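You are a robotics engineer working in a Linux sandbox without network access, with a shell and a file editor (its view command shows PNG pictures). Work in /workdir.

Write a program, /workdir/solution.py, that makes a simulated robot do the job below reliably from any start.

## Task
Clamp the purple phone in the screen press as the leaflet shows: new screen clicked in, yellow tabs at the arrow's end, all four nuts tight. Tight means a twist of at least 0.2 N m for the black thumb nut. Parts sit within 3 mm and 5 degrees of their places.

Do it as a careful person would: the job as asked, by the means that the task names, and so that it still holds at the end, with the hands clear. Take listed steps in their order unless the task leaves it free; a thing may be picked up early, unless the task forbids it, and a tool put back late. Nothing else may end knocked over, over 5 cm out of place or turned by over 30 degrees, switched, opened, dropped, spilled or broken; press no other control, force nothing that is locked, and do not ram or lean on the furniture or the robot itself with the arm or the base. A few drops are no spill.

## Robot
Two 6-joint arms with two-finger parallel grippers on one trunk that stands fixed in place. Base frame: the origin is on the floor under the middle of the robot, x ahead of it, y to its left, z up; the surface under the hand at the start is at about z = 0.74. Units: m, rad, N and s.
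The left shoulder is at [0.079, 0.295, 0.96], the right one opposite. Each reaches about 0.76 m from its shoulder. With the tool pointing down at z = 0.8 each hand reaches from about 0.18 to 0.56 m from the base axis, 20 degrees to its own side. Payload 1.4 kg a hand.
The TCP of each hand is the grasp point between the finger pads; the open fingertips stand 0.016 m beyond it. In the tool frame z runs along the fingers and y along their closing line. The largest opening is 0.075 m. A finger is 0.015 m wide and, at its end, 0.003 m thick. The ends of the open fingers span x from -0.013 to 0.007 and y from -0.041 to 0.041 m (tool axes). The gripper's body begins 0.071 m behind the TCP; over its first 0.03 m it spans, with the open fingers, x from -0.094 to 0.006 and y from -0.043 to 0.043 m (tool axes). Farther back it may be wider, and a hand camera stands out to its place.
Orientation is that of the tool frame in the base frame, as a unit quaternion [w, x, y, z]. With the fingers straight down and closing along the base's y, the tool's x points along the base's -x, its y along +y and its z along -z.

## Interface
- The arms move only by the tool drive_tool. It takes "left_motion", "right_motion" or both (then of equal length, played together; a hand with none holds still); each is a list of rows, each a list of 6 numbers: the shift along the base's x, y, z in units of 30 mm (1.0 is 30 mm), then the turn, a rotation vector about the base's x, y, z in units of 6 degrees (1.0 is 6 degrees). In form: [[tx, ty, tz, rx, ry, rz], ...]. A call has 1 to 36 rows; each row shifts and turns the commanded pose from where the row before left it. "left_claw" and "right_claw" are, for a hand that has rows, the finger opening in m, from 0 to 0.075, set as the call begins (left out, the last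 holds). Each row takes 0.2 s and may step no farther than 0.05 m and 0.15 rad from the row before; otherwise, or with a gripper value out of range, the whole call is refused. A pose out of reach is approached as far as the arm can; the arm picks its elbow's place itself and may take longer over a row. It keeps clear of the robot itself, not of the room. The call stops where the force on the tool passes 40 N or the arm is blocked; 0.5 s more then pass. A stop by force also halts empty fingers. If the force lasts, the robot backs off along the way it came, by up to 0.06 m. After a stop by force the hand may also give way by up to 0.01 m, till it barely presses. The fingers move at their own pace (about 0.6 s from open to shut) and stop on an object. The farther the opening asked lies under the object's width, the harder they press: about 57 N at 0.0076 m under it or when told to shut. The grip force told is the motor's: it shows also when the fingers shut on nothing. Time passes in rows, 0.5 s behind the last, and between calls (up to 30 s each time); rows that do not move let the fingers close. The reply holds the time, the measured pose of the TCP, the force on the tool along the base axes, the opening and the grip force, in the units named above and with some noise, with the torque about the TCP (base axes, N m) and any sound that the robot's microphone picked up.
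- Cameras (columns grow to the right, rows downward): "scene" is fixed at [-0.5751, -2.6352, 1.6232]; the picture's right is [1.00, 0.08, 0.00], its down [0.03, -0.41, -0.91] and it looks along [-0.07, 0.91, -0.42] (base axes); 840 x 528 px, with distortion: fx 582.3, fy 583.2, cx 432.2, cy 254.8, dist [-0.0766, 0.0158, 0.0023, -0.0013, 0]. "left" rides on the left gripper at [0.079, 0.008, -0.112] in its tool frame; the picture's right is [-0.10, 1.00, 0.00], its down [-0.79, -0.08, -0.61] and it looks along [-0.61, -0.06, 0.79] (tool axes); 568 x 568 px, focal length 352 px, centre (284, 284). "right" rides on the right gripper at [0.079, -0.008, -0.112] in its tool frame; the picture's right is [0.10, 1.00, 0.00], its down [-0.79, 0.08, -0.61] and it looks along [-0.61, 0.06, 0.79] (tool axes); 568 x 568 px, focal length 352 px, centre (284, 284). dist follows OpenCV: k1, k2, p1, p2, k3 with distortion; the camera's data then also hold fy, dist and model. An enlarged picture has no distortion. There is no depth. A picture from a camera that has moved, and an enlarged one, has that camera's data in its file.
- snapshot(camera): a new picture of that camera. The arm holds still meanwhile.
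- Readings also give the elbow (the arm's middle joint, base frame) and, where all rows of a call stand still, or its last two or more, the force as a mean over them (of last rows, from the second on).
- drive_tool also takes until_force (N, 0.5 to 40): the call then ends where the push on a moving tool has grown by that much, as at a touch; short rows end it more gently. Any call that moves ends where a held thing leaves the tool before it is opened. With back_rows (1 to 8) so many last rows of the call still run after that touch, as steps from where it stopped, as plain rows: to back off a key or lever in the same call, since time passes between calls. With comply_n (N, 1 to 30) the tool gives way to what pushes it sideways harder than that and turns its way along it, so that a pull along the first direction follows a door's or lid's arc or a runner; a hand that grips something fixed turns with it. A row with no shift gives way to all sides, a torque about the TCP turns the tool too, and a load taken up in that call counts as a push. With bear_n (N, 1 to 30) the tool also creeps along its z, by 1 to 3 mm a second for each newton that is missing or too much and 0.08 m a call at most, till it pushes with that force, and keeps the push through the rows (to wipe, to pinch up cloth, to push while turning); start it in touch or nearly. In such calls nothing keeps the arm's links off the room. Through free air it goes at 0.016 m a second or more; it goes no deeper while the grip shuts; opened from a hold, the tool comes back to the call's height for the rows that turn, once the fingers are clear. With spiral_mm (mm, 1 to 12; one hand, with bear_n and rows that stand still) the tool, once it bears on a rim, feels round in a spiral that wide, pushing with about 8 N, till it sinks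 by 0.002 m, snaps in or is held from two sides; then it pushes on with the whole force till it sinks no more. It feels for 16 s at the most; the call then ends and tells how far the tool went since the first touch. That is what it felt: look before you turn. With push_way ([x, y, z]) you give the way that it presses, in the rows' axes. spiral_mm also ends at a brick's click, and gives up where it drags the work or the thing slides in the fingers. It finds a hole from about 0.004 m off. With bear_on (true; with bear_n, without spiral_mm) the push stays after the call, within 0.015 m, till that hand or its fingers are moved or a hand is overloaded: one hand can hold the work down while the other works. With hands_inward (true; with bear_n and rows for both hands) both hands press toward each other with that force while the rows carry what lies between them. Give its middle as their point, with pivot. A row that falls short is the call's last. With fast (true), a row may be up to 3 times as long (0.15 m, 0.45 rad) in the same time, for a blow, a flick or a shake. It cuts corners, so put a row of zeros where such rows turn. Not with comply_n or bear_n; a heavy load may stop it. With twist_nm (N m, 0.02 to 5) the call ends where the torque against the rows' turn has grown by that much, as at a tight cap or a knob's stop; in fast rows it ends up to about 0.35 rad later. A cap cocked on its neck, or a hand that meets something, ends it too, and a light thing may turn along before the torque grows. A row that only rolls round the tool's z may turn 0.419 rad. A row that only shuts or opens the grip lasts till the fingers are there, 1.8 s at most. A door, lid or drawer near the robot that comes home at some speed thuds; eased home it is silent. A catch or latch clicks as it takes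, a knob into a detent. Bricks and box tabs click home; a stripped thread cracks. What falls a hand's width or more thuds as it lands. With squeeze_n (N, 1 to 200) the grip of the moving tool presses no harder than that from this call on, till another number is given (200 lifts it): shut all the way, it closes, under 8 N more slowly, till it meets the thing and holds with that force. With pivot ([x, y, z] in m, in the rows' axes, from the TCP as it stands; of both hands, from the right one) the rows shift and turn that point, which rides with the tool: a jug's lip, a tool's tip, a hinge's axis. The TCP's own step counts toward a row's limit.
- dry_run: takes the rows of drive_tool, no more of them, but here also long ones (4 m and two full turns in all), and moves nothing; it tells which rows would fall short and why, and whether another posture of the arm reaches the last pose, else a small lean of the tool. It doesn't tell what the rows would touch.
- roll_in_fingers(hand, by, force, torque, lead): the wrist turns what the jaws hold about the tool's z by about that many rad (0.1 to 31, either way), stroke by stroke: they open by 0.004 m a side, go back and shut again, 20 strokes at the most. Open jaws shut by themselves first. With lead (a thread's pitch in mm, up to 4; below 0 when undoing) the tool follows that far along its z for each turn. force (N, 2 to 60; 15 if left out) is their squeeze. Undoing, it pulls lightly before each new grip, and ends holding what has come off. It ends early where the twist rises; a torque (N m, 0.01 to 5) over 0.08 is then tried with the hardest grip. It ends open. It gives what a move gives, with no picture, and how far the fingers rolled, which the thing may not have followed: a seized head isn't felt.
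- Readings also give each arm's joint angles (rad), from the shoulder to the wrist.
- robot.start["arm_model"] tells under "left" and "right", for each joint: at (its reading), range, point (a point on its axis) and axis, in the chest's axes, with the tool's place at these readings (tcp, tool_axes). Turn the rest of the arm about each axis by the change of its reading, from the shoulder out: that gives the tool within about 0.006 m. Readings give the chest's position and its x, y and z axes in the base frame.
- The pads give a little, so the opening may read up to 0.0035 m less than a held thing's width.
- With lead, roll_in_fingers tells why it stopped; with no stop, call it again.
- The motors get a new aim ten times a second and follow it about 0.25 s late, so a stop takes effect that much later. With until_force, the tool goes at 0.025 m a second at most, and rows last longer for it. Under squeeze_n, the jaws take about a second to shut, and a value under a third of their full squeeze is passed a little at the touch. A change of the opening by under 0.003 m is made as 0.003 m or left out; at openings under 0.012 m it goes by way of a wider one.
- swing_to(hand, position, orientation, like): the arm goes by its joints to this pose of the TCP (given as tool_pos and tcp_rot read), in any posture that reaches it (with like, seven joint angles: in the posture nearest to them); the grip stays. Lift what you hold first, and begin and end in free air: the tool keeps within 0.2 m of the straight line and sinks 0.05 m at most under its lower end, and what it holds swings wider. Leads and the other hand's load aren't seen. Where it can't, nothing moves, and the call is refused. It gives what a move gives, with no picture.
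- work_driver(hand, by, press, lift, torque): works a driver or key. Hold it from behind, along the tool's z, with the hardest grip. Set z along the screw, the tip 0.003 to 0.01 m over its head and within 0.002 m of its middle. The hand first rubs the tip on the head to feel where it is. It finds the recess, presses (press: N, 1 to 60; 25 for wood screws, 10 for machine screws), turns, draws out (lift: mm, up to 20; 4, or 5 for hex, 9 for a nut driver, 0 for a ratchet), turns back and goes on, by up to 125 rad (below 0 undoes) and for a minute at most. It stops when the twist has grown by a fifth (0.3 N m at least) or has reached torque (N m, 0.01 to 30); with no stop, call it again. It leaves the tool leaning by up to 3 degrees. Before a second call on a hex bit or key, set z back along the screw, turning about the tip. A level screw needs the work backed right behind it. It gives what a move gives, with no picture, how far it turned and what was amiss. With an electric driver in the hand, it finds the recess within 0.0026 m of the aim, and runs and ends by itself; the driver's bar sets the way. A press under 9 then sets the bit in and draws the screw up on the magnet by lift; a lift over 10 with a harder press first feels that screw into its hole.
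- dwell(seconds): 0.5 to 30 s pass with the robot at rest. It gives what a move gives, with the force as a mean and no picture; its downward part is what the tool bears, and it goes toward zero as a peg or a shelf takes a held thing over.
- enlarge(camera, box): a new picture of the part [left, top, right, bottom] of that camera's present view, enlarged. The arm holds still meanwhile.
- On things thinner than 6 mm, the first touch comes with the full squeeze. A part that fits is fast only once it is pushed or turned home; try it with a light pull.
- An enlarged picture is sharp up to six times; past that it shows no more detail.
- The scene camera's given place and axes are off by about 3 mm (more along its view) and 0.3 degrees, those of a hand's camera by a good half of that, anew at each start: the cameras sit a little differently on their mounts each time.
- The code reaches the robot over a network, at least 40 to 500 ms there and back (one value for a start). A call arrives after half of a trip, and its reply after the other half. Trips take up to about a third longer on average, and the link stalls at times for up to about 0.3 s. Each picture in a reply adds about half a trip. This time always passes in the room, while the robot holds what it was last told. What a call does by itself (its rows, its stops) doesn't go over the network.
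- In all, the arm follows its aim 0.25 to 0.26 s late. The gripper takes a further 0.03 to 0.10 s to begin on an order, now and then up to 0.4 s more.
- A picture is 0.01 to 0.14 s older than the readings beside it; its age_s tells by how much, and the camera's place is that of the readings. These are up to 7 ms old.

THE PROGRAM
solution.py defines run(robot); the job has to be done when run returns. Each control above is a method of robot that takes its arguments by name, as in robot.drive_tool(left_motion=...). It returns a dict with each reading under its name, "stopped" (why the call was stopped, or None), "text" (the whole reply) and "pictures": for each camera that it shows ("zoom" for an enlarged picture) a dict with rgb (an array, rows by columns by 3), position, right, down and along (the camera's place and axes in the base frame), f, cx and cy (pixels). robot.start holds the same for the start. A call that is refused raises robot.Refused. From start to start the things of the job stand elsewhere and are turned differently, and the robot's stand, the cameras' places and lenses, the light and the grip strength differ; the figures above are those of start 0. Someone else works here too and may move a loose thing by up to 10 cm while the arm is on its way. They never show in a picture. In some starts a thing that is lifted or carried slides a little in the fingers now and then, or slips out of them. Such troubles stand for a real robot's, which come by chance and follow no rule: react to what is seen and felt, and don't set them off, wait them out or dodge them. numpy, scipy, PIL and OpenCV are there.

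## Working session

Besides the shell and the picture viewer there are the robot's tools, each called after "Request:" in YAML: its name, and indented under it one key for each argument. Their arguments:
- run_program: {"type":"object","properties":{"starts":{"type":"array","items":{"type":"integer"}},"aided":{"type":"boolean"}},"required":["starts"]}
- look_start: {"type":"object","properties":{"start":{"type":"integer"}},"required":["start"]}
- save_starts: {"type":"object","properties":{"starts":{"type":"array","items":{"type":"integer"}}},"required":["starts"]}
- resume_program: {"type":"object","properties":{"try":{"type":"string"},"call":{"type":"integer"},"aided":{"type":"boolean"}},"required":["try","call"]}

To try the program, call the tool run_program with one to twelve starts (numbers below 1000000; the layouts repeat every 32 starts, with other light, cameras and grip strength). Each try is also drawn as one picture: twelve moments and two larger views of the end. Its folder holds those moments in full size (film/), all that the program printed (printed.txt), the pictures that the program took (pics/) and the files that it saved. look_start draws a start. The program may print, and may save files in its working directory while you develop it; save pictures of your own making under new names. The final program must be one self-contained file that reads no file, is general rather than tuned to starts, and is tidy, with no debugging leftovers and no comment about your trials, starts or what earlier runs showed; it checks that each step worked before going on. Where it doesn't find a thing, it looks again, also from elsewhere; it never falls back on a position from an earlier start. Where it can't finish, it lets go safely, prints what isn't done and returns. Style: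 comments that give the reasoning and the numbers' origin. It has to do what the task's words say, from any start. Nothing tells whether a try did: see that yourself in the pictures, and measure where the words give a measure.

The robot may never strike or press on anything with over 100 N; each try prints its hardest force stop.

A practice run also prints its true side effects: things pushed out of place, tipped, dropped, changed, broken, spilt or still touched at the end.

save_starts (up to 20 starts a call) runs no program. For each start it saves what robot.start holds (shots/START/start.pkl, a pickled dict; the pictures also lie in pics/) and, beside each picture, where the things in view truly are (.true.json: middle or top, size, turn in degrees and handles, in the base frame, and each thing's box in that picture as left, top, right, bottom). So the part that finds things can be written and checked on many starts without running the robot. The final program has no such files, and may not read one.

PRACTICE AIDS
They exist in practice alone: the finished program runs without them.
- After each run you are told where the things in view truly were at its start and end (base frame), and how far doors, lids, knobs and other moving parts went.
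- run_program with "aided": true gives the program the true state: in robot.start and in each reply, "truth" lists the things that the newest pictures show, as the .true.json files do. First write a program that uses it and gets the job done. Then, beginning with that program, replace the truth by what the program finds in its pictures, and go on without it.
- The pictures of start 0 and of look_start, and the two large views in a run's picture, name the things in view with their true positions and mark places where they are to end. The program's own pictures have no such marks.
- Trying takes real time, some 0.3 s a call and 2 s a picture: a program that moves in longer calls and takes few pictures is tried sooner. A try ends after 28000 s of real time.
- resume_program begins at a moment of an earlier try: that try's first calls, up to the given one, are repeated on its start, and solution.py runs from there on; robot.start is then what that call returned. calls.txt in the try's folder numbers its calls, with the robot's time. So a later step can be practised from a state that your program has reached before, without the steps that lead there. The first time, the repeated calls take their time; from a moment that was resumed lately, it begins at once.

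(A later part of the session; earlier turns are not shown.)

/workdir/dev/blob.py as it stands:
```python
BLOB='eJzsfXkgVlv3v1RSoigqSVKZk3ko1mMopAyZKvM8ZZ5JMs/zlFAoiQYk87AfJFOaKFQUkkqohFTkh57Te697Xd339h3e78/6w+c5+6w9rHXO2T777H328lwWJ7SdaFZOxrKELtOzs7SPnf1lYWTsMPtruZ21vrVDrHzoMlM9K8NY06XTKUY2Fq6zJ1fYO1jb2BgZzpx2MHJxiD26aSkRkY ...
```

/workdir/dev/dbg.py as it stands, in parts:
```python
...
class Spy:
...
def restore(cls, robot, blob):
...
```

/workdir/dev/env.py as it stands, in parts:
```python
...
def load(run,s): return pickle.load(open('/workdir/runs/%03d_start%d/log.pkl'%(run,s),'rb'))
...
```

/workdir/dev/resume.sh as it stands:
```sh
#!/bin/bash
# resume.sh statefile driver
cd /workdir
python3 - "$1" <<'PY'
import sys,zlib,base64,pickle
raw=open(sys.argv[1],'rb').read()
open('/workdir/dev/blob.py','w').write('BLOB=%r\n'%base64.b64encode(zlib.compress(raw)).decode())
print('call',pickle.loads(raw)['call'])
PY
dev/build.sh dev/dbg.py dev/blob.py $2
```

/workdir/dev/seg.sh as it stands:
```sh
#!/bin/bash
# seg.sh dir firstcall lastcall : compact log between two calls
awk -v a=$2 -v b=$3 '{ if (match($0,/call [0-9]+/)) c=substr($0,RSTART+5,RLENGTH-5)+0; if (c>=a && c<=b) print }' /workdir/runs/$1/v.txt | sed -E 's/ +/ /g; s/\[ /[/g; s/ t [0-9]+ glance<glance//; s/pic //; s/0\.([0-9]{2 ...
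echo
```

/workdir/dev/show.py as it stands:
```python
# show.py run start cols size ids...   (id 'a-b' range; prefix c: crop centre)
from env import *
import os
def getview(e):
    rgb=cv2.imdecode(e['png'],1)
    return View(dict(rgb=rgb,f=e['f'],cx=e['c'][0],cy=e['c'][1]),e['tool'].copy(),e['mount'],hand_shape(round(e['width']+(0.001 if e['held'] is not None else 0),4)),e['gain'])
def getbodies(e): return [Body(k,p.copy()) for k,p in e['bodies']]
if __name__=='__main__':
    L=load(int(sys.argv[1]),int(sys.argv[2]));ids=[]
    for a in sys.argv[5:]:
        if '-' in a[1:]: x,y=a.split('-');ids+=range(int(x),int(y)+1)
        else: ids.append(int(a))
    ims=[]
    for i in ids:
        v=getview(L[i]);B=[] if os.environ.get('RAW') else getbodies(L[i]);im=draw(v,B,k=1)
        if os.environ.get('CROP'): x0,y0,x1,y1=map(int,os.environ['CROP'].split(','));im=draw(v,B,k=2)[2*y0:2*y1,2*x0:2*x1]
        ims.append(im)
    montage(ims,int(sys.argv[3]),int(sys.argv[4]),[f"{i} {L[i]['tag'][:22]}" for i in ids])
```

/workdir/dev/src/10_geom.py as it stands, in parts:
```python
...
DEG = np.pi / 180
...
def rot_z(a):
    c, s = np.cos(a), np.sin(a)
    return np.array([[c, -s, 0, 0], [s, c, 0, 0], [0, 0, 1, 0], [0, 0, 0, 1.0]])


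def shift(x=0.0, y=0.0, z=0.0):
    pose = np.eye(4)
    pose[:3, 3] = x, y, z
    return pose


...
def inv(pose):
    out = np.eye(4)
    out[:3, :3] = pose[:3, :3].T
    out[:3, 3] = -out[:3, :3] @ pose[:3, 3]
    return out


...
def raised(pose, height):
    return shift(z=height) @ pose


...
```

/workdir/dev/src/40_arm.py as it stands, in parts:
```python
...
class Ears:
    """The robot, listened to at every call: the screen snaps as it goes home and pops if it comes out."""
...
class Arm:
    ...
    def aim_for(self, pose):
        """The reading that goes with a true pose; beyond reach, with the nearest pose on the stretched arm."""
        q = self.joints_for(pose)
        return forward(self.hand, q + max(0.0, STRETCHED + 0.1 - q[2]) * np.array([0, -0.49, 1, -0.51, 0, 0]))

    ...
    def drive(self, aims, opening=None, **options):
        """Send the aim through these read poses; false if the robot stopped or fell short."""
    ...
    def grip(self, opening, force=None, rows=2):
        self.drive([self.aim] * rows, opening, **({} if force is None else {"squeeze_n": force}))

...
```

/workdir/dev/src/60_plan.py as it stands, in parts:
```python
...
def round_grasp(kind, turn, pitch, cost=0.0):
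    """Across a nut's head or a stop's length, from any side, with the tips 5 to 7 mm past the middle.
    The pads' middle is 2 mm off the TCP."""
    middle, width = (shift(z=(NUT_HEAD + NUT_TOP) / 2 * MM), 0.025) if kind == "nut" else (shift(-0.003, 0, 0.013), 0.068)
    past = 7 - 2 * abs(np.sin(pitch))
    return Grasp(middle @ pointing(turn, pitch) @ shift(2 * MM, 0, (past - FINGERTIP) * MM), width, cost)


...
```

```bash
cd /workdir; cat dev/src/10_geom.py dev/src/20_shapes.py
```

```text
import re
from collections import namedtuple
from functools import lru_cache, partial
from itertools import chain, product

import cv2
import numpy as np
from scipy.ndimage import gaussian_filter1d
from scipy.spatial import ConvexHull
from scipy.spatial.transform import Rotation

MM = 1e-3
DEG = np.pi / 180
UP = np.array([0.0, 0.0, 1.0])


# ---------------------------------------------------------------- poses (4 x 4 matrices)

def rot_x(a):
    c, s = np.cos(a), np.sin(a)
    return np.array([[1, 0, 0, 0], [0, c, -s, 0], [0, s, c, 0], [0, 0, 0, 1.0]])


def rot_y(a):
    c, s = np.cos(a), np.sin(a)
    return np.array([[c, 0, s, 0], [0, 1, 0, 0], [-s, 0, c, 0], [0, 0, 0, 1.0]])


def rot_z(a):
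    c, s = np.cos(a), np.sin(a)
    return np.array([[c, -s, 0, 0], [s, c, 0, 0], [0, 0, 1, 0], [0, 0, 0, 1.0]])


def shift(x=0.0, y=0.0, z=0.0):
    pose = np.eye(4)
    pose[:3, 3] = x, y, z
    return pose


def flat(x, y, z, yaw):
    """Pose of a thing that lies level."""
    return shift(x, y, z) @ rot_z(yaw)


def inv(pose):
    out = np.eye(4)
    out[:3, :3] = pose[:3, :3].T
    out[:3, 3] = -out[:3, :3] @ pose[:3, 3]
    return out


def apply(pose, points):
    return np.asarray(points, float) @ pose[:3, :3].T + pose[:3, 3]


def moved(pose, step):
    """The pose shifted by step[:3] and turned about its own origin by step[3:], in the outer axes."""
    out = pose.copy()
    out[:3, :3] = cv2.Rodrigues(np.array(step[3:], float))[0] @ pose[:3, :3]
    out[:3, 3] += step[:3]
    return out


def between(start, end):
    """The step that takes start to end: moved(start, step) == end."""
    turn = Rotation.from_matrix(end[:3, :3] @ start[:3, :3].T).as_rotvec()
    return np.r_[end[:3, 3] - start[:3, 3], turn]


def raised(pose, height):
    return shift(z=height) @ pose


def yaw_of(pose):
    return np.arctan2(pose[1, 0], pose[0, 0])


def tilt_of(pose):
    return np.arccos(np.clip(pose[2, 2], -1, 1))


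def wrap(angle):
    return (angle + np.pi) % (2 * np.pi) - np.pi


def norm(vector):
    return float(np.linalg.norm(vector))


def pointing(yaw, pitch=0.0, lean=0.0):
    """Tool axes: straight down, then leaned about its x, pitched about the closing line
    (above zero the camera's side dips) and turned about the vertical."""
    return rot_z(yaw) @ rot_y(-pitch) @ rot_x(lean) @ np.diag([-1.0, 1, -1, 1])


# ---------------------------------------------------------------- the arms' links
# Lengths and ranges are those of robot.start["arm_model"], turned to the upright posture.
# Joints: swivel, shoulder, elbow, wrist pitch, wrist yaw, roll; the right arm mirrors the left.

SIDE = {"left": 1, "right": -1}
UPPER_ARM, FOREARM, ELBOW_OFFSET = 0.264, 0.245, 0.06
WRIST, HAND, CRANK = 0.074, 0.1663, 0.044
STRETCHED = np.arctan2(ELBOW_OFFSET, FOREARM)
JOINT_LOW = np.array([-2.583, -1.536, -np.inf, -1.536, 0.035, -2.059])
JOINT_HIGH = np.array([3.019, 2.059, 3.054, 1.536, 3.107, 2.059])


def swivel_axis(hand):
    return np.array([0.06, 0.3 * SIDE[hand], 0.96])


def link_frames(hand, q):
    """The frame behind each joint, and last the tool's."""
    side = SIDE[hand]
    steps = [shift(*swivel_axis(hand)) @ rot_z(-side * q[0]),
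             shift(0.02) @ rot_y(q[1]),
             shift(z=UPPER_ARM) @ rot_y(q[2]),
             shift(-ELBOW_OFFSET, 0, FOREARM) @ rot_y(q[3]),
             shift(z=WRIST) @ rot_x(-side * (q[4] - np.pi / 2)),
             rot_z(-side * q[5]),
             shift(CRANK, 0, HAND)]
    frames = steps[:1]
    for step in steps[1:]:
        frames.append(frames[-1] @ step)
    return frames


def forward(hand, q):
    return link_frames(hand, q)[-1]


def inverse(hand, pose):
    """Joint angles (elbow up) for a tool pose; out of reach the elbow comes out bent backwards."""
    side = SIDE[hand]
    wrist = apply(pose, [-CRANK, 0, -HAND]) - swivel_axis(hand)
    swivel = np.arctan2(wrist[1], wrist[0])
    m = rot_z(-swivel) @ pose
    pitch = np.arctan2(m[0, 2], m[2, 2]) % (2 * np.pi)
    out = np.hypot(wrist[0], wrist[1]) - 0.02 - WRIST * np.sin(pitch)
    up = wrist[2] - WRIST * np.cos(pitch)
    lower = np.hypot(ELBOW_OFFSET, FOREARM)
    cosine = (out ** 2 + up ** 2 - UPPER_ARM ** 2 - lower ** 2) / (2 * UPPER_ARM * lower)
    bend = np.arccos(max(cosine, -1)) if cosine <= 1 else -np.sqrt(2 * (cosine - 1))
    shoulder = np.arctan2(out, up) - np.arctan2(lower * np.sin(bend), UPPER_ARM + lower * np.cos(bend))
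    return np.array([-side * swivel, shoulder, bend + STRETCHED, pitch - shoulder - bend - STRETCHED,
                     np.pi / 2 + side * np.arcsin(np.clip(m[1, 2], -1, 1)), -side * np.arctan2(m[1, 0], m[1, 1])])


def room(q):
    """Room to the nearest joint limit in rad. Within 0.28 rad of full stretch the arm can't be placed
    finely, and the room there is counted in length: 0.1 stands for 15 mm of reach."""
    bend = q[2] - STRETCHED
    return min(np.min(q - JOINT_LOW), np.min(JOINT_HIGH - q), 0.43 * (bend * abs(bend) - 0.28 ** 2))


# The shelf that carries the arms and their two pedestals, as boxes (mm), and balls that enclose the hand,
# its camera and the line of sight to the fingertips (x, z in the tool frame, radius); fitted to dry runs.
STAND = np.array([[[-100, -435, 830], [170, 435, 860]], [[0, 257, 860], [140, 343, 952]],
                  [[0, -343, 860], [140, -257, 952]]]) * MM
HAND_BALLS = np.array([[0, 10, 23], [-33, -73, 65], [-32, -153, 65], [78, -120, 14], [50, -70, 14]]) * MM


def stand_gap(pose):
    """How far the hand is from where the robot would refuse to go, with 12 mm to spare."""
    centres = (HAND_BALLS[:, :2] @ pose[:3, ::2].T + pose[:3, 3])[:, None]
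    beyond = np.maximum(np.maximum(STAND[:, 0] - centres, centres - STAND[:, 1]), 0)
    return (np.linalg.norm(beyond, axis=2) - HAND_BALLS[:, 2:]).min() - 0.012


def gravity_torques(hand, q):
    """Rough load (N m) on shoulder, elbow and wrist pitch; the links bend in step with it."""
    frames = link_frames(hand, q)
    masses = [(1, [0, 0, 0.13], 1.5), (2, [-0.05, 0, 0.12], 1.0), (3, [0, 0, 0.05], 0.45), (5, [0, 0, 0.07], 1.1)]
    outward = frames[0][:3, 0]
    return np.array([sum(9.8 * mass * outward @ (apply(frames[link], centre) - frames[joint][:3, 3])
                         for link, centre, mass in masses if link >= joint) for joint in (1, 2, 3)])


# ---------------------------------------------------------------- shapes

class Piece:
    """A convex solid, or a flat mark on a top (1) or bottom (-1) face. Its outline is looked for
    in the given colour."""

    def __init__(self, points_mm, colour=None, mark=0):
        self.points = np.array(points_mm, float) * MM
        self.colour, self.mark = colour, mark
        self.planes = None
        if not mark:
            planes = ConvexHull(self.points).equations
            self.planes = planes[np.unique(planes.round(5), axis=0, return_index=True)[1]]


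def rounded(length, width, radius, z, x=0.0, y=0.0):
    """Outline of a rectangle with round corners at height z."""
    points = []
    for quarter, (sx, sy) in enumerate([(1, 1), (-1, 1), (-1, -1), (1, -1)]):
        for a in np.linspace(quarter, quarter + 1, 5 if radius else 1) * np.pi / 2:
            points.append([x + sx * (length / 2 - radius) + radius * np.cos(a),
                           y + sy * (width / 2 - radius) + radius * np.sin(a), z])
    return points


def slab(length, width, radius, bottom, top, x=0.0, y=0.0):
    return rounded(length, width, radius, bottom, x, y) + rounded(length, width, radius, top, x, y)


def circle(diameter, z, x=0.0, y=0.0, corners=24):
    return [[x + diameter / 2 * np.cos(a), y + diameter / 2 * np.sin(a), z]
            for a in np.arange(corners) * 2 * np.pi / corners]


def rod(diameter, bottom, top, x=0.0, y=0.0, corners=24):
    return circle(diameter, bottom, x, y, corners) + circle(diameter, top, x, y, corners)


QUADRANTS = [(1, 1), (-1, -1), (1, -1), (-1, 1)]

# All sizes are in mm, measured by fitting these shapes to enlarged hand-camera pictures. Each origin
# is the middle of the underside. The arrow and the yellow tabs lie towards -x, a stop's wings towards +x.
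TABLE = 0.74
PLATE_TOP, BED_TOP, STUD_TOP = 16.0, 22.0, 70.0
PIN_X, STUD_X, STUD_Y, STOP_HOLE_X = 76.0, 36.0, 46.0, -7.6
NUT_HEAD, NUT_TOP = 6.7, 17.0


def bevelled(length, width, radius, height, bevel):
    return (slab(length, width, radius, bevel, height - bevel)
            + slab(length - 2 * bevel, width - 2 * bevel, radius - bevel, 0, height))


SHAPES = {
    "base": [Piece(slab(109.6, 47.7, 4, PLATE_TOP, BED_TOP - 0.4), "red"),
             Piece([[-80.5, -49.2, PLATE_TOP], [-64.1, -55.4, PLATE_TOP], [-64.1, -43, PLATE_TOP]], "yellow", mark=1),
             Piece(slab(200, 120, 7.6, 0, 14.8)),
             Piece(rounded(199.4, 119.1, 7.5, 15), "grey", mark=1),
             Piece(rounded(200, 120, 7.6, 2.7), "dark", mark=1)]
    + [Piece(rod(5.9, 56.6, STUD_TOP - 1.7, i * STUD_X, j * STUD_Y, 16) + circle(4.2, STUD_TOP, i * STUD_X, j * STUD_Y, 16),
             "steel") for i, j in QUADRANTS]
    + [Piece(rod(5.6, PLATE_TOP, 56.2, i * STUD_X, j * STUD_Y, 8)) for i, j in QUADRANTS]
    + [Piece(rod(5, PLATE_TOP, 27.3, i * PIN_X, j * 20, 8)) for i, j in QUADRANTS],
    "stop": [Piece([[x, y, z] for y in (-34, 34) for x, z in [(-15.5, 0), (-15.5, 26), (3.3, 26), (5.9, 23.3), (5.9, 0)]],
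                   "blue")]
    + [Piece([[x, s * y, z] for x in (5.9, 15.5) for y, z in [(29.6, 0), (29.6, 23), (32.5, 26), (34, 26), (34, 0)]],
             "blue") for s in (1, -1)]
    + [Piece(circle(7.3, 26, STOP_HOLE_X, y), "dark", mark=1) for y in (-20, 20)],
    "phone": [Piece(bevelled(124, 58, 8.6, 7, 0.9), "purple"),
              Piece(rounded(12.2, 25.2, 0, 7, -49.4), "yellow", mark=1),
              Piece(rounded(114.3, 50, 0, 7), "unpurple", mark=1)]
    + [Piece(slab(108, 0.8, 0, 5, 8, 0, y), "purple") for y in (-28.7, 28.7)]
    + [Piece(slab(0.8, 42, 0, 5, 8, x, 0), "purple") for x in (-61.7, 61.7)],
    "screen": [Piece(bevelled(120, 54.1, 6.2, 3, 0.8), "dark"),
               Piece(rounded(11.9, 25.2, 0, 2.9, -49.8), "tab", mark=1)],
    "pad": [Piece(bevelled(122, 55.9, 5.9, 8, 0.5), "yellow")],
    "plate": [Piece(bevelled(123, 57, 6, 10, 0.5)), Piece(rounded(122.4, 56.4, 6, 10), "silver", mark=1)],
    "bar": [Piece(slab(114, 19.8, 0, 0, 10), "red")]
    + [Piece(circle(7.2, 10, x), "dark", mark=1) for x in (-STUD_Y, STUD_Y)],
    "nut": [Piece(rod(26.2, NUT_HEAD, NUT_TOP, corners=36), "dark"), Piece(rod(15, 0, NUT_HEAD), "dark"),
            Piece(circle(6.6, NUT_TOP), "dark", mark=1), Piece(circle(6.6, 0), "dark", mark=-1)],
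    "leaflet": [Piece([[x, y, z] for y in (-300, 300) for x, z in [(0, 0), (200, 0), (180, 265)]])],
}
# In the phone the screen's black edge runs into shadows, and only its tab is a safe mark.
INLAID_SCREEN = [Piece(SHAPES["screen"][0].points / MM), SHAPES["screen"][1]]
TWO_WAY = ("bar", "pad", "plate")   # these look and work the same when turned round

FINGERTIP = 16.0
# Cuts through a finger in the tool frame: z, x on the camera's side, x on the far side, thickness.
FINGER_CUTS = ((16, 5.0, -5.0, 1.6), (14, 6.0, -6.8, 2.8), (-12.6, 7.1, -26.1, 6.6), (-36, 8.2, -46, 15.1),
               (-54, 8.8, -68, 22))
# For keeping clear of things. Felt against a stud, the far side is solid out to a straight line.
# The last 6 mm are left off, so that what the tips stand just above doesn't count.
SOLID_CUTS = ((10, 6.1, -9.7, 3.4), (-12.6, 7.1, -30.2, 6.6), (-36, 8.2, -51.6, 15.1), (-54, 8.8, -68, 22))

# A 45 mm case behind the lens, square to the camera's view.
CAMERA_CASE = Piece([[x, y, z] for y in (-32, 32) for x, z in [(59, -125), (97, -96), (119, -124), (81, -153)]])


@lru_cache(maxsize=None)
def hand_shape(opening, profile=FINGER_CUTS):
    """Both fingers, their slides, the gripper's body and the camera, for an opening in m."""
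    half, pieces = opening / 2 / MM, []
    for s in (1, -1):
        cuts = [[[x, s * (half + y), z] for x in (near, far) for y in (0, thick)] for z, near, far, thick in profile]
        pieces += [Piece(np.vstack(cuts[:-2]), "dark"), Piece(cuts[-3] + cuts[-2], "dark"),
                   Piece(cuts[-2] + cuts[-1], "dark"), Piece(slab(103, 24, 0, -72, -51, -40.5, s * (half + 11)))]
    return pieces + [Piece(slab(104, 100, 0, -170, -60, -44)), CAMERA_CASE]


def grounded(kind, pose, level=0.0):
    """The pose, raised till the thing's lowest point is at this height."""
    return raised(pose, level - min(apply(pose, piece.points)[:, 2].min() for piece in SHAPES[kind]))


def solids(pieces, pose):
    """The convex pieces as they stand: corners, planes and the box round them."""
    back, out = inv(pose), []
    for piece in pieces:
        if not piece.mark:
            corners = apply(pose, piece.points)
            out.append((corners, piece.planes @ back, corners.min(0), corners.max(0)))
    return out


def gap(first, second, enough):
    """A lower bound for the distance between two lists of solids, followed up to enough."""
    least = enough
    if not first or not second:
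        return least
    lows, highs = np.array([solid[2] for solid in second]), np.array([solid[3] for solid in second])
    for corners, planes, low, high in first:
        for k in np.flatnonzero(np.maximum(lows - high, low - highs).max(1) < least):
            others, other_planes = second[k][:2]
            least = min(least, max((others @ planes[:, :3].T + planes[:, 3]).min(0).max(),
                                   (corners @ other_planes[:, :3].T + other_planes[:, 3]).min(0).max()))
    return least
```

```bash
cd /workdir; dev/seg.sh 055_start11 535 578 300; grep -n "" runs/055_start11/calls.txt | sed -n '553,566p' | cut -c1-400; cat runs/055_start11/printed.txt | tail -20
```

```text
 [143 call 540]; tool [0.2 -0.1 0.1 0. -0.1 -0. ] phone:.98 base:.92 stop:.97 bar:1.00 bar:1.00 nut:.89 plate:1.00; grip left 0.0 -> 0.0247 18.6 F [-4.6 -0.2 -0.4]; turn 1 h -.33 sup .89 tw .25 got 200 False Tz .07 F [5.3 -2.2 2.5]; grip left 0.039 -> 0.0388 0.0 F [3.5 -1.4 0.3]
[144 call 546]; tool [-0.2 0.3 -1.1 -0.1 0.1 0.1] base:1.00 stop:1.00 bar:.96 bar:.98 stop:.97 nut:.91 plate:.99; settle left [-0.1 -0. -0.9 -0.1 0.1 -0.1] F [-6. 1.9 -0.5]
[145 call 552]; tool [-1. -0.4 -1.1 -0. 0.2 -0. ] base:.98 stop:1.00 bar:.93 bar:.95 stop:.77 nut:.96 plate:.98; settle left [0.3 -0.4 1.5 -0.2 0.1 0.1] F [5.5 -1.5 0.7]; grip left 0.0 -> 0.0251 18.8 F [-9.4 3.2 -0.7]; call 559 drive_tool  in row 10 (left hand): the force on the tool passed its limi
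[146 call 564]; tool [0. 0. 0. 0. 0. 0.] ; grip left 0.0 -> 0.0 3.0 F [9.4 -3.1 -0.2]; trouble 565 the fingers missed a nut; grip left 0.0349 -> 0.035 0.0 F [-9.7 2.8 0. ]
[147 call 569]; tool [0. 0. 0. 0. 0. 0.] ; trouble 569 lost sight of the base; grip left 0.049 -> 0.049 0.0 F [-8.7 3.1 -0.8]
[148 call 573 t 1266 pictures_round<find_again]
[149 call 575 t 1268 pictures_round<find_again]
[150 call 577 t 1270 pictures_round<find_again]; trouble 577 cannot find the press; == FAILED in tighten 577 urvey, 'base': w.place_base, 'click': w.click_in, 'tighten': w.tighten}.get(name, lambda: w.install(name))(); ~~~~~~~~~~~~~~~~~~~~~~~~~~~~~~~~~~~~~~~~~~~~~~~~~~~~~~~~~~~~~~~~~~~~~~~~~~~~~~~~~

553:553 1226.3 s drive_tool
554:554 1229.1 s drive_tool
555:555 1231.9 s drive_tool
556:556 1234.8 s drive_tool
557:557 1237.6 s drive_tool
558:558 1239.2 s drive_tool
559:559 1241.6 s drive_tool
560:560 1242.7 s drive_tool
561:561 1244.9 s drive_tool
562:562 1247.7 s drive_tool
563:563 1250.5 s drive_tool
564:564 1250.7 s snapshot
565:565 1254.5 s drive_tool
566:566 1255.9 s drive_tool
```

```bash
cd /workdir; grep -n "call 559" runs/055_start11/v.txt; ls runs/055_start11 runs/055_start11/film | head -50; cat dev/multi.py; python3 dev/multi.py 3 520 55:11:144 55:11:145 55:11:146 55:11:147 55:11:148 55:11:149
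```

```text
664:  call 559 drive_tool stopped stopped in row 10 (left hand): the force on the tool passed its limit at 63 N (the reading ['heard: thud']
runs/055_start11:
bar.state
base.state
calls.txt
click.state
film
film.png
log.pkl
nut.state
pad.state
phone.state
pics
plate.state
printed.txt
screen.state
solution.py
stop.state
survey.state
v.txt

runs/055_start11/film:
00_0s.png
01_41s.png
02_106s.png
03_152s.png
04_220s.png
05_316s.png
06_436s.png
07_602s.png
08_833s.png
09_977s.png
10_1147s.png
11_1282s.png
# multi.py cols size run:start:id ...   (RAW=1 for no outlines)
from show import *
ims=[];names=[];cache={}
for a in sys.argv[3:]:
    r,s,i=map(int,a.split(':'))
    if (r,s) not in cache: cache[r,s]=load(r,s)
    e=cache[r,s][i];v=getview(e);B=[] if os.environ.get('RAW') else getbodies(e)
    ims.append(draw(v,B,k=1));names.append(f'{s}:{i}')
montage(ims,int(sys.argv[1]),int(sys.argv[2]),names)
```

View /workdir/dev/v.png

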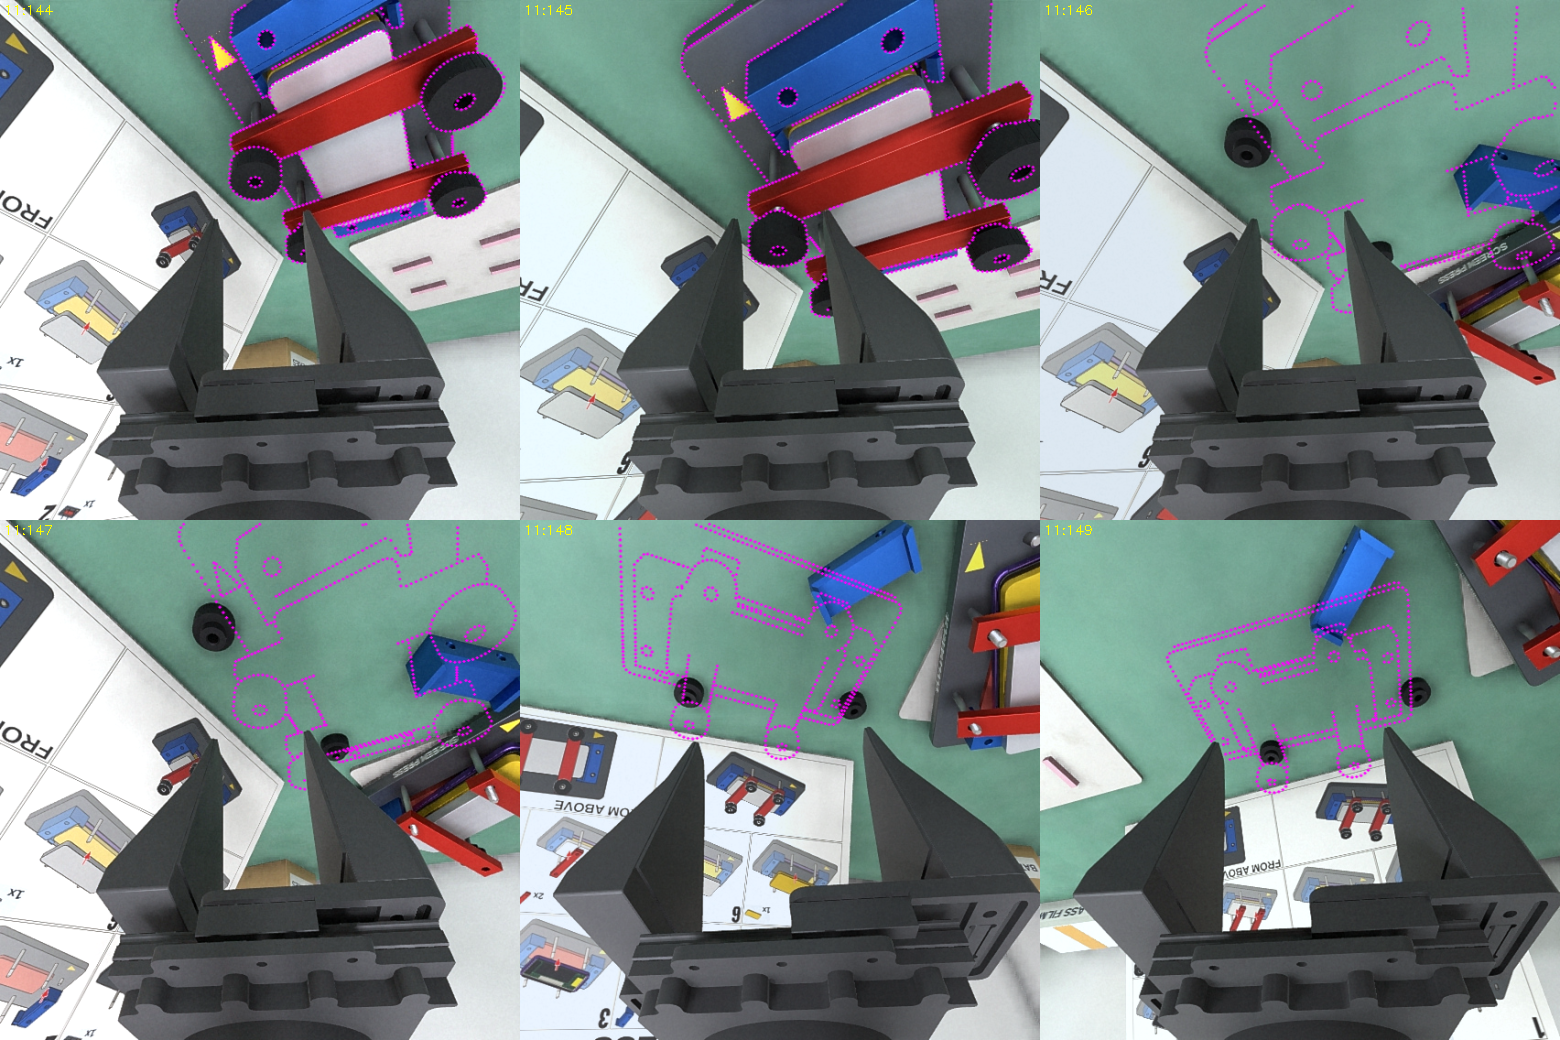

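```bash
cd /workdir; dev/seg.sh 055_start11 326 500 260 | grep -E "misfit|sits|stroke|turn" | cut -c1-260 | tail -32; cat dev/d13.py | head -40; ls runs/055_start11/pics | tail -8
```

```text
 [90 call 326]; tool [-0.3 -0.3 -1. 0. 0.1 -0. ] phone:.96 pad:1.00 base:.88 stop:1.00 bar:1.00 bar:.94 stop:.91 plate:1.00; misfit bar [0.6 -1. ] [-0.2 0.6 -1.1 0. 0. -0. ]; sits bar True .94; == saved bar at call 326; misfit nut [205.5 -63.9] [-109.2 -174.1 
[97 call 349]; tool [0.2 -0.9 0.1 0. -0.1 -0. ] pad:1.00 base:.87 stop:.96 bar:.96 bar:.89 plate:1.00 held .86 [-0. 0. -0. 0. 0. 0.]; misfit nut [1. 1.3] [0.3 -1. 1.3 -0. -0.3 -0.1]; settle left [-0.1 0.1 -0.3 0.1 0.3 0.1] F [1.7 -0.9 1.1]
[98 call 353]; tool [-0.1 -0.1 -0.6 0. 0. -0.1] pad:1.00 base:.84 stop:1.00 bar:.95 bar:.95 plate:1.00 held .82 [-0. 0. -0. 0. 0. 0.]; misfit nut [0.6 -0.8] [-0.6 0.1 -0.8 0.2 0.3 -0. ]; bear 3 {} z 825.6 F [7.2 0.3 8.2] t 732
[99 call 355]; tool [0.7 0.5 1.3 0. -0.2 0.1] pad:1.00 base:.84 stop:1.00 bar:.96 bar:.93 plate:1.00 held .84 [0. 0. 0. 0. -0. 0.]; misfit nut [0.4 0.2] [0.3 -0.3 0.2 -0.3 -0.4 0.1]; put True; grip left 0.032 -> 0.0315 0.0 F [-8.5 2. -0.5]
[100 call 358]; tool [-0.2 -0.1 -1.1 -0. 0.1 -0. ] pad:1.00 base:.85 stop:.92 bar:.98 bar:.90 nut:.89 plate:.99; misfit nut [0.3 -0. ] [0.2 -0. -0. 0.1 0.6 0. ]; sits nut True .89; misfit nut [294.1 -63.8] [-268.6 -119.8 -63.8 -0.2 -0.2 -88.7]; misfit nut [294
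[107 call 386]; tool [0.7 0.5 0.2 -0.1 -0.1 0. ] phone:.59 pad:1.00 base:.69 stop:.98 bar:.90 bar:.91 stop:1.00 plate:1.00 held .79 [0. -0. 0. 0. -0. 0.]; misfit nut [1.4 0.1] [1.2 0.7 0.1 0. -0.1 -0. ]; settle left [-0.8 0.1 -0.2 0.1 -0.1 -0. ] F [-3.9 1.3 -0
[108 call 389]; tool [0.4 0.5 0.5 -0. -0.1 0.1] pad:1.00 base:.73 stop:1.00 bar:.77 bar:.88 stop:1.00 plate:1.00 held .79 [0. -0. 0. 0. -0. 0.]; misfit nut [0.8 0.4] [-0.2 0.8 0.4 0.1 -0.2 0.1]; settle left [-0.7 -0.3 -0.5 0. -0. -0.1] F [-5.1 1.9 -1. ]
[109 call 392]; tool [0.3 0.1 0.4 -0.1 -0.1 0. ] pad:1.00 base:.70 stop:1.00 bar:.89 bar:.89 stop:1.00 plate:1.00 held .84 [0. -0. 0. 0. -0. 0.]; misfit nut [0.2 -0.1] [-0.1 -0.1 -0.1 -0.1 -0.1 -0. ]; bear 3 {} z 825.3 F [7.6 -3.4 2.6] t 813
[110 call 394]; tool [-0.1 -0.3 0.3 0. -0. -0. ] phone:.57 pad:1.00 base:.66 stop:1.00 bar:.83 bar:.87 stop:1.00 plate:1.00 held .73 [0. 0. 0. 0. -0. 0.]; misfit nut [0.4 1.1] [0.4 0.1 1.1 0. -0.2 0. ]; put True; grip left 0.032 -> 0.0315 0.0 F [-7.5 3.3 0.6]
[111 call 397]; tool [-0.7 0.1 -0.8 0. 0.2 -0. ] phone:.50 pad:1.00 base:.77 stop:.97 bar:.74 bar:.91 stop:.96 nut:.77 plate:1.00; misfit nut [0.3 -0.1] [0.2 -0.1 -0.1 0.4 0.5 -0. ]; sits nut True .77; misfit nut [382.1 -64.3] [-118.4 -363.3 -64.3 -0.2 -0.2 -8
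[118 call 420]; tool [1. -0.1 0.3 0.1 -0.1 0. ] base:.68 stop:.76 bar:.98 bar:.94 stop:1.00 plate:1.00 held .88 [-0. 0. -0. 0. 0. 0.]; misfit nut [1.5 0.8] [1.5 0.2 0.8 -0.1 0.1 0.1]; settle left [-0.3 -0. 0.3 0.2 0.1 -0.1] F [-0.4 0.1 1. ]
[119 call 425]; tool [0.4 0.6 0.4 -0. -0. 0.1] base:.82 stop:.83 bar:1.00 bar:.94 stop:1.00 plate:.99 held .91 [-0. 0. -0. 0. 0. 0.]; misfit nut [1. 0.7] [0.3 0.9 0.7 0.1 0.1 -0. ]; settle left [-0.1 0.1 -0.3 -0.1 0.2 0. ] F [-2.5 0.9 -0.9]
[120 call 431]; tool [0.4 -0.2 0.1 -0. -0. -0. ] base:.79 stop:.83 bar:.96 bar:.94 stop:.97 plate:1.00 held .94 [-0. 0. -0. 0. 0. 0.]; misfit nut [0.5 -0.2] [0.5 -0.2 -0.2 -0.1 0.1 -0. ]; bear 3 {} z 824.5 F [-2.2 0.7 4.5] t 899
[121 call 433]; tool [0.2 0. 1.1 -0. -0.1 0. ] base:.81 stop:.88 bar:1.00 bar:.96 stop:1.00 plate:.98 held .77 [0. 0. 0. -0. -0. 0.]; misfit nut [0.9 -0.1] [-0.6 0.6 -0.1 0.3 0. -0. ]; put True; grip left 0.032 -> 0.0315 0.0 F [-0.2 -0.3 1.7]
[122 call 436]; tool [0. 0.4 -0.8 0.1 0.1 0. ] base:.71 stop:.62 bar:1.00 bar:.93 stop:1.00 nut:.87 plate:1.00; misfit nut [0.5 -0.2] [-0.3 0.2 -0.2 -0.8 -0.9 0. ]; sits nut True .87; misfit nut [357.7 -64.2] [-191.3 -302.2 -64.2 -0.2 -0.2 -88.8]; misfit nut [
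[129 call 458]; tool [0.2 0.5 0.5 0.1 -0.1 0. ] base:.87 bar:1.00 bar:.97 stop:.92 plate:1.00 held 1.00 [0. 0. 0. 0. 0. -0.]; misfit nut [0.9 0.1] [0.1 0.9 0.1 0. -0. 0.1]; settle left [-0.3 0.7 -0.3 0.1 0.1 0.1] F [1.7 -0.5 0.1]
[130 call 465]; tool [0.3 -0.1 0.8 0. -0.1 -0. ] base:.75 bar:1.00 bar:.97 stop:.95 plate:1.00 held 1.00 [0. 0. 0. 0. 0. -0.]; misfit nut [0.7 0.6] [-0.2 0.7 0.6 0.1 -0. -0.1]; bear 3 {} z 823.2 F [-3.4 0.4 5.2] t 974
[131 call 467]; tool [0.1 -0.2 1. -0. -0.1 -0. ] base:.82 bar:.97 bar:1.00 stop:.92 plate:1.00 held .81 [0. 0. 0. 0. 0. 0.]; misfit nut [1. 0.1] [-0.6 0.7 0.1 0.2 -0. 0. ]; put True; grip left 0.032 -> 0.0319 0.0 F [-3. 0.9 1. ]
[132 call 470]; tool [0.1 0.4 -0.9 0.1 0.1 0. ] base:.81 bar:1.00 bar:.98 stop:1.00 nut:.88 plate:1.00; misfit nut [0.5 0. ] [-0.3 0.2 0. -0.7 -0.8 0. ]; sits nut True .88; == saved nut at call 470; stroke [471.7 256.7 803.9] left yaw -0 pitch -0 lean 0 tip [-
[134 call 478]; tool [0. 0.4 0.2 -0. -0. 0.1] phone:.96 base:.60 stop:1.00 bar:1.00 bar:.97 nut:.95 plate:1.00; grip left 0.0 -> 0.0249 18.6 F [0.2 -0.8 -0.1]; turn 1 h 4.72 sup .95 tw .25 got 200 False Tz .09 F [4.7 -2.3 0.8]; grip left 0.039 -> 0.0388 0.0 F 
[135 call 485]; tool [0. 0. -0.1 -0. 0. 0. ] phone:.98 base:.60 stop:1.00 bar:1.00 bar:1.00 nut:.93 plate:1.00; grip left 0.0 -> 0.0251 19.4 F [-1.2 0.2 -0.1]; turn 1 h 4.18 sup .93 tw .25 got 200 False Tz .04 F [5.8 -1.8 0.2]; grip left 0.039 -> 0.039 0.1 F [
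[136 call 491]; tool [-0.2 0.1 -0.2 -0. 0. 0. ] phone:.94 base:.65 stop:.97 bar:.98 bar:.97 nut:.93 plate:1.00; settle left [-0.1 -0.3 -0.7 -0.1 0.2 -0.1] F [1.4 0.2 -0.9]; grip left 0.0 -> 0.0251 18.8 F [-0.6 -0.2 -0.1]; turn 1 h 3.63 sup .93 tw .25 got 200 F
[137 call 500]; tool [-0. -0.2 0.2 -0. -0. -0. ] phone:.98 base:.71 stop:1.00 bar:1.00 bar:.98 nut:.95 plate:1.00; grip left 0.0 -> 0.0247 18.4 F [0.7 0. 0.9]; turn 1 h 3.09 sup .95 tw .25 got 199 False Tz .13 F [5.3 -1.8 3.1]; grip left 0.039 -> 0.0388 0.1 F 
def run(robot):
    st = robot.start
    w = restore(Job, Ears(Spy(robot)), BLOB); NCALL[0] = 74
    arm = w.arms['left']; arm.reply = st; arm.aim = arm.reading
    def show(t=''): say(t, np.array(arm.reply['left_joint angles']) / DEG, arm.tool[:3, 3] / MM, six(between(arm.aim, arm.reading)), [l for l in arm.reply['text'].split('\n') if not re.match('left_|right_|chest|time', l)])
    show()
    try:
        arm.drive([raised(arm.aim, 0.03)]); show('up')
        for k in range(3):
            q = inverse('left', arm.reading) + [0, -0.15, 0.1, 0.05, 0, 0]
            pose = forward('left', q)
            arm.reply = w.robot.swing_to(hand='left', position=pose[:3, 3].tolist(), like=np.insert(q, 2, 0).tolist(),
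                                             orientation=np.roll(Rotation.from_matrix(pose[:3, :3]).as_quat(), 1).tolist())
            arm.aim = pose; show(q / DEG)
        pose = PARKED['left']; q = inverse('left', pose)
        arm.reply = w.robot.swing_to(hand='left', position=pose[:3, 3].tolist(), like=np.insert(q, 2, 0).tolist(),
                                             orientation=np.roll(Rotation.from_matrix(pose[:3, :3]).as_quat(), 1).tolist())
        arm.aim = pose; show(q / DEG)
    except Exception:
        say(traceback.format_exc())
    finish()
624_left.json
624_left.png
628_left.json
628_left.png
630_left.json
630_left.png
632_left.json
632_left.png
```

```bash
cd /workdir; cat > dev/d13.py <<'EOF'
def run(robot):
    print(robot.start['text'])
    print([ (t['name'], t['centre'], t.get('tilt')) for t in robot.start.get('truth', [])])
    r = robot.snapshot(camera='scene')
    print(r['text'])
EOF
dev/build.sh dev/dbg.py dev/d13.py; cat dev/build.sh
```

```text
#!/bin/bash
# build.sh [extra files]: concatenate the sources (and test drivers) into solution.py
cd /workdir; cat dev/src/*.py "$@" > solution.py; python3 -m py_compile solution.py
```

Request:
resume_program:
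  try: "055_start11"
  call: 559
  aided: true

```text
start 11: the program ran to its end; ended at 1242 s after 1 calls; force stops 1, the hardest at 63 N; side effects: press nut is still touched; picture: runs/056_start11/film.png
truly, at the start (base frame, m): screen press base middle [0.533, 0.212, 0.775], turned 88.0 degrees; purple phone middle [0.341, 0.445, 0.756], turned -82.0 degrees; yellow cushion pad middle [0.519, 0.471, 0.756], turned -82.0 degrees; pressure plate middle [0.558, -0.105, 0.757], turned -89.0 degrees; blue end stop middle [0.384, 0.174, 0.753], turned 175.0 degrees; red clamp bar middle [0.484, -0.107, 0.757], turned -89.0 degrees; blue end stop middle [0.303, 0.226, 0.753], turned -102.0 degrees; red clamp bar middle [0.429, -0.109, 0.757], turned -89.0 degrees; new black screen middle [0.43, 0.458, 0.753], turned -82.0 degrees; black thumb nut middle [0.469, 0.073, 0.748], turned 170.0 degrees; black thumb nut middle [0.308, 0.059, 0.748], turned -165.0 degrees; black thumb nut middle [0.362, -0.109, 0.753], turned 71.0 degrees; phone rest middle [0.43, 0.458, 0.746], turned -82.0 degrees; screw stand middle [0.538, -0.54, 0.746], turned -90.0 degrees; knurled thumb screw middle [0.458, -0.685, 0.783], turned -90.0 degrees; yellow rear shell middle [0.458, -0.74, 0.771], turned -90.0 degrees
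truly, at the end (base frame, m): screen press base middle [0.478, 0.415, 0.784], turned 29.0 degrees; purple phone middle [0.47, 0.413, 0.775], turned 42.0 degrees; yellow cushion pad middle [0.472, 0.417, 0.784], turned -138.0 degrees; pressure plate middle [0.49, 0.433, 0.796], turned -141.0 degrees; blue end stop middle [0.537, 0.449, 0.78], turned 29.0 degrees; red clamp bar middle [0.506, 0.426, 0.82], turned -53.0 degrees; blue end stop middle [0.47, 0.27, 0.755], turned 139.0 degrees; red clamp bar middle [0.447, 0.396, 0.802], turned -61.0 degrees; new black screen middle [0.47, 0.413, 0.779], turned 42.0 degrees; black thumb nut middle [0.577, 0.317, 0.748], turned -123.0 degrees; black thumb nut middle [0.586, 0.18, 0.831], turned 36.0 degrees; leaflet middle [0.751, 0.146, 0.873], turned -88.0 degrees; clamp rest middle [0.469, -0.108, 0.746], turned -89.0 degrees; phone rest middle [0.43, 0.458, 0.746], turned -82.0 degrees; screw stand middle [0.538, -0.54, 0.746], turned -90.0 degrees; yellow rear shell middle [0.458, -0.74, 0.771], turned -90.0 degrees
time_s: 1241.6
left_tool_pos: [0.5824, 0.1715, 0.8311]
left_tcp_rot: [0.217, -0.089, 0.972, 0.009]
left_force: [9.4, -2.7, -1.4]
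left_ft_torque: [0.1, 0.03, -0.02]
left_grip_width: 0.0243
left_finger_force: 20.8
left_joint angles: [0.26, 0.93, 0.0, 1.079, 0.724, 1.733, 0.407]
left_elbow: [0.2839, 0.241, 1.118]
right_tool_pos: [0.2724, -0.4305, 0.9737]
right_tcp_rot: [0.066, 0.225, 0.972, -0.003]
right_force: [0.4, 0.0, 0.1]
right_ft_torque: [0.0, 0.06, -0.02]
right_grip_width: 0.0636
right_finger_force: 0.0
right_joint angles: [-0.557, -0.037, 0.0, 1.873, 1.18, 1.534, -0.101]
right_elbow: [0.0689, -0.3051, 1.2238]
left joints allow a turn about the tool's z of: [2.443, -1.571]
chest position: [-0.0002, 0.0, 0.9599]
chest axes: [[1.0, 0.0, 0.0], [0.0, 1.0, 0.0], [0.0, 0.0, 1.0]]
heard: thud
stops so far: 1, the hardest at 63 N
stopped in row 10 (left hand): the force on the tool passed its limit at 63 N (the readings are from after the stop); the commanded pose is now the measured one
[('screen press base', [0.5, 0.374, 0.811], 47), ('purple phone', [0.494, 0.371, 0.798], 47), ('yellow cushion pad', [0.5, 0.367, 0.804], 47), ('pressure plate', [0.526, 0.368, 0.808], 47), ('blue end stop', [0.558, 0.41, 0.807], 47), ('red clamp bar', [0.54, 0.365, 0.834], 62), ('blue end stop', [0.47, 0.27, 0.755], 90), ('red clamp bar', [0.475, 0.345, 0.824], 47), ('new black screen', [0.495, 0.368, 0.8], 47), ('black thumb nut', [0.577, 0.317, 0.748], 180), ('black thumb nut', [0.586, 0.181, 0.831], 77), ('black thumb nut', [0.528, 0.398, 0.867], 47), ('leaflet', [0.751, 0.146, 0.873], 0), ('clamp rest', [0.469, -0.108, 0.746], 0), ('phone rest', [0.43, 0.458, 0.746], 0), ('knurled thumb screw', [0.458, -0.685, 0.783], 0)]
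taken
```

```bash
cd /workdir; python3 - <<'EOF'
import pickle, numpy as np
L=pickle.load(open('runs/055_start11/log.pkl','rb'))
e=L[145]
np.set_printoptions(precision=5,suppress=True)
print(e['tool'].tolist()); print(e['reply']['left_tool_pos'], e['reply']['left_tcp_rot'])
for k,p in e['bodies']:
    if k in('nut','base'): print(k,p[:3,3], p[:3,2])
EOF
cat > dev/d13.py <<'EOF'
def run(robot):
    w = restore(Job, Ears(Spy(robot)), BLOB)
    arm = w.arms['left']; arm.reply = robot.start; arm.aim = arm.reading
    def show(t):
        r = arm.reply
        print(t, np.array(r['left_force']), np.array(r['left_ft_torque'])*100, r['left_grip_width'], r['stopped'],
              [(x['centre'], x.get('tilt'), x['yaw']) for x in r.get('truth', []) if 'base' in x['name'] or ('nut' in x['name'] and abs(x['centre'][0]-.563)<.02 and abs(x['centre'][1]-.183)<.02)])
    show('start')
    grasp = round_grasp('nut', 0.0, 20 * DEG)
    nut = arm.tool @ inv(grasp.pose)
    up = shift(*nut[:3, 3]); hand = inv(up) @ arm.tool
    for k in range(7):
        arm.drive([arm.aim_for(raised(up @ rot_z(-0.133 * j) @ hand, -0.0015)) for j in range(3 * k + 1, 3 * k + 4)], twist_nm=0.25)
        show(k)
EOF
dev/resume.sh runs/055_start11/nut.state dev/d13.py
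```

```text
[[-0.3744885361290509, -0.9185065081796926, 0.12690205175437042, 0.5628250074647496], [-0.8636125376279219, 0.39533338292587605, 0.3128656280198317, 0.1765170927033564], [-0.3375377329422319, 0.0075703880964613016, -0.9412815562116827, 0.8218157346139129], [0.0, 0.0, 0.0, 1.0]]
[0.5823, 0.1631, 0.8291] [0.174, -0.549, 0.815, 0.061]
base [0.52153 0.21901 0.74019] [ 0.00297 -0.00091  1.     ]
nut [0.56858 0.25409 0.80381] [ 0.01509 -0.00463  0.99988]
nut [0.47638 0.25606 0.79848] [ 0.0001  -0.00586  0.99998]
nut [0.56706 0.182   0.80353] [ 0.00806 -0.00959  0.99992]
nut [0.47484 0.18397 0.80427] [-0.00934  0.00976  0.99991]
call 470
```

Request:
resume_program:
  try: "055_start11"
  call: 558
  aided: true

```text
start 11: the program ran to its end; ended at 1248 s after 7 calls; force stops 0; side effects: press nut is still touched; picture: runs/057_start11/film.png
truly, at the start (base frame, m): screen press base middle [0.533, 0.212, 0.775], turned 88.0 degrees; purple phone middle [0.341, 0.445, 0.756], turned -82.0 degrees; yellow cushion pad middle [0.519, 0.471, 0.756], turned -82.0 degrees; pressure plate middle [0.558, -0.105, 0.757], turned -89.0 degrees; blue end stop middle [0.384, 0.174, 0.753], turned 175.0 degrees; red clamp bar middle [0.484, -0.107, 0.757], turned -89.0 degrees; blue end stop middle [0.303, 0.226, 0.753], turned -102.0 degrees; red clamp bar middle [0.429, -0.109, 0.757], turned -89.0 degrees; new black screen middle [0.43, 0.458, 0.753], turned -82.0 degrees; black thumb nut middle [0.469, 0.073, 0.748], turned 170.0 degrees; black thumb nut middle [0.308, 0.059, 0.748], turned -165.0 degrees; black thumb nut middle [0.362, -0.109, 0.753], turned 71.0 degrees; phone rest middle [0.43, 0.458, 0.746], turned -82.0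 degrees; screw stand middle [0.538, -0.54, 0.746], turned -90.0 degrees; knurled thumb screw middle [0.458, -0.685, 0.783], turned -90.0 degrees; yellow rear shell middle [0.458, -0.74, 0.771], turned -90.0 degrees
truly, at the end (base frame, m): screen press base middle [0.533, 0.212, 0.775], turned 88.0 degrees; purple phone middle [0.532, 0.212, 0.766], turned 87.0 degrees; yellow cushion pad middle [0.534, 0.212, 0.775], turned -92.0 degrees; pressure plate middle [0.533, 0.213, 0.784], turned -92.0 degrees; blue end stop middle [0.535, 0.281, 0.769], turned 88.0 degrees; red clamp bar middle [0.535, 0.248, 0.794], turned -2.0 degrees; blue end stop middle [0.53, 0.143, 0.769], turned -91.0 degrees; red clamp bar middle [0.531, 0.177, 0.794], turned -2.0 degrees; new black screen middle [0.532, 0.212, 0.769], turned 87.0 degrees; black thumb nut middle [0.58, 0.246, 0.813], turned -88.0 degrees; black thumb nut middle [0.583, 0.168, 0.818], turned -80.0 degrees; leaflet middle [0.751, 0.146, 0.873], turned -88.0 degrees; clamp rest middle [0.469, -0.108, 0.746], turned -89.0 degrees; phone rest middle [0.43, 0.458, 0.746], turned -82.0 degrees; screw stand middle [0.538, -0.54, 0.746], turned -90.0 degrees; yellow rear shell middle [0.458, -0.74, 0.771], turned -90.0 degrees
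start [-10.    3.   -0.7] [-2. -4. -3.] 0.0251 None [([0.533, 0.212, 0.775], 0, 88.0), ([0.578, 0.175, 0.816], 0, 74.0)]
0 [ 7.3 -2.  -0.9] [-2.  7. -2.] 0.0251 None [([0.533, 0.212, 0.775], 0, 88.0)]
1 [-3.3 -0.2  3.3] [3. 6. 8.] 0.0251 None [([0.533, 0.212, 0.775], 0, 88.0)]
2 [ 5.8 -2.5  5.8] [ 5. 17.  6.] 0.0251 None [([0.533, 0.212, 0.775], 0, 88.0)]
3 [-0.8 -0.5  0.1] [-9. -1.  1.] 0.0249 None [([0.533, 0.212, 0.775], 0, 88.0)]
4 [-8.6  1.4  1.6] [-2. -2.  7.] 0.0249 None [([0.533, 0.212, 0.775], 0, 88.0)]
5 [-9.2  0.5 -0.3] [-3. -1.  1.] 0.0249 None [([0.533, 0.212, 0.775], 0, 88.0)]
6 [-6.4 -0.6  9.9] [ 4. 21.  5.] 0.0251 None [([0.533, 0.212, 0.775], 0, 88.0)]
```

```bash
cd /workdir; cat > dev/d13.py <<'EOF'
def run(robot):
    w = restore(Job, Ears(Spy(robot)), BLOB)
    arm = w.arms['left']; arm.reply = robot.start; arm.aim = arm.reading
    def show(t):
        r = arm.reply
        tr = robot.snapshot(camera='scene')['truth'] + robot.snapshot(camera='left')['truth']
        print(t, r['left_tool_pos'], np.array(r['left_force']), r['left_grip_width'], r['stopped'],
              [(x['centre'], x.get('tilt'), x['yaw']) for x in tr if ('nut' in x['name'] and abs(x['centre'][0]-.578)<.02 and abs(x['centre'][1]-.175)<.02)])
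    show('start')
    arm.grip(0.032, 20, rows=1); show('g')
    arm.grip(0.0, 20, rows=1); show('g')
    arm.grip(0.039, rows=1); show('o')
    arm.grip(0.0, 20, rows=1); show('g')
EOF
dev/resume.sh runs/055_start11/nut.state dev/d13.py
```

```text
call 470
```

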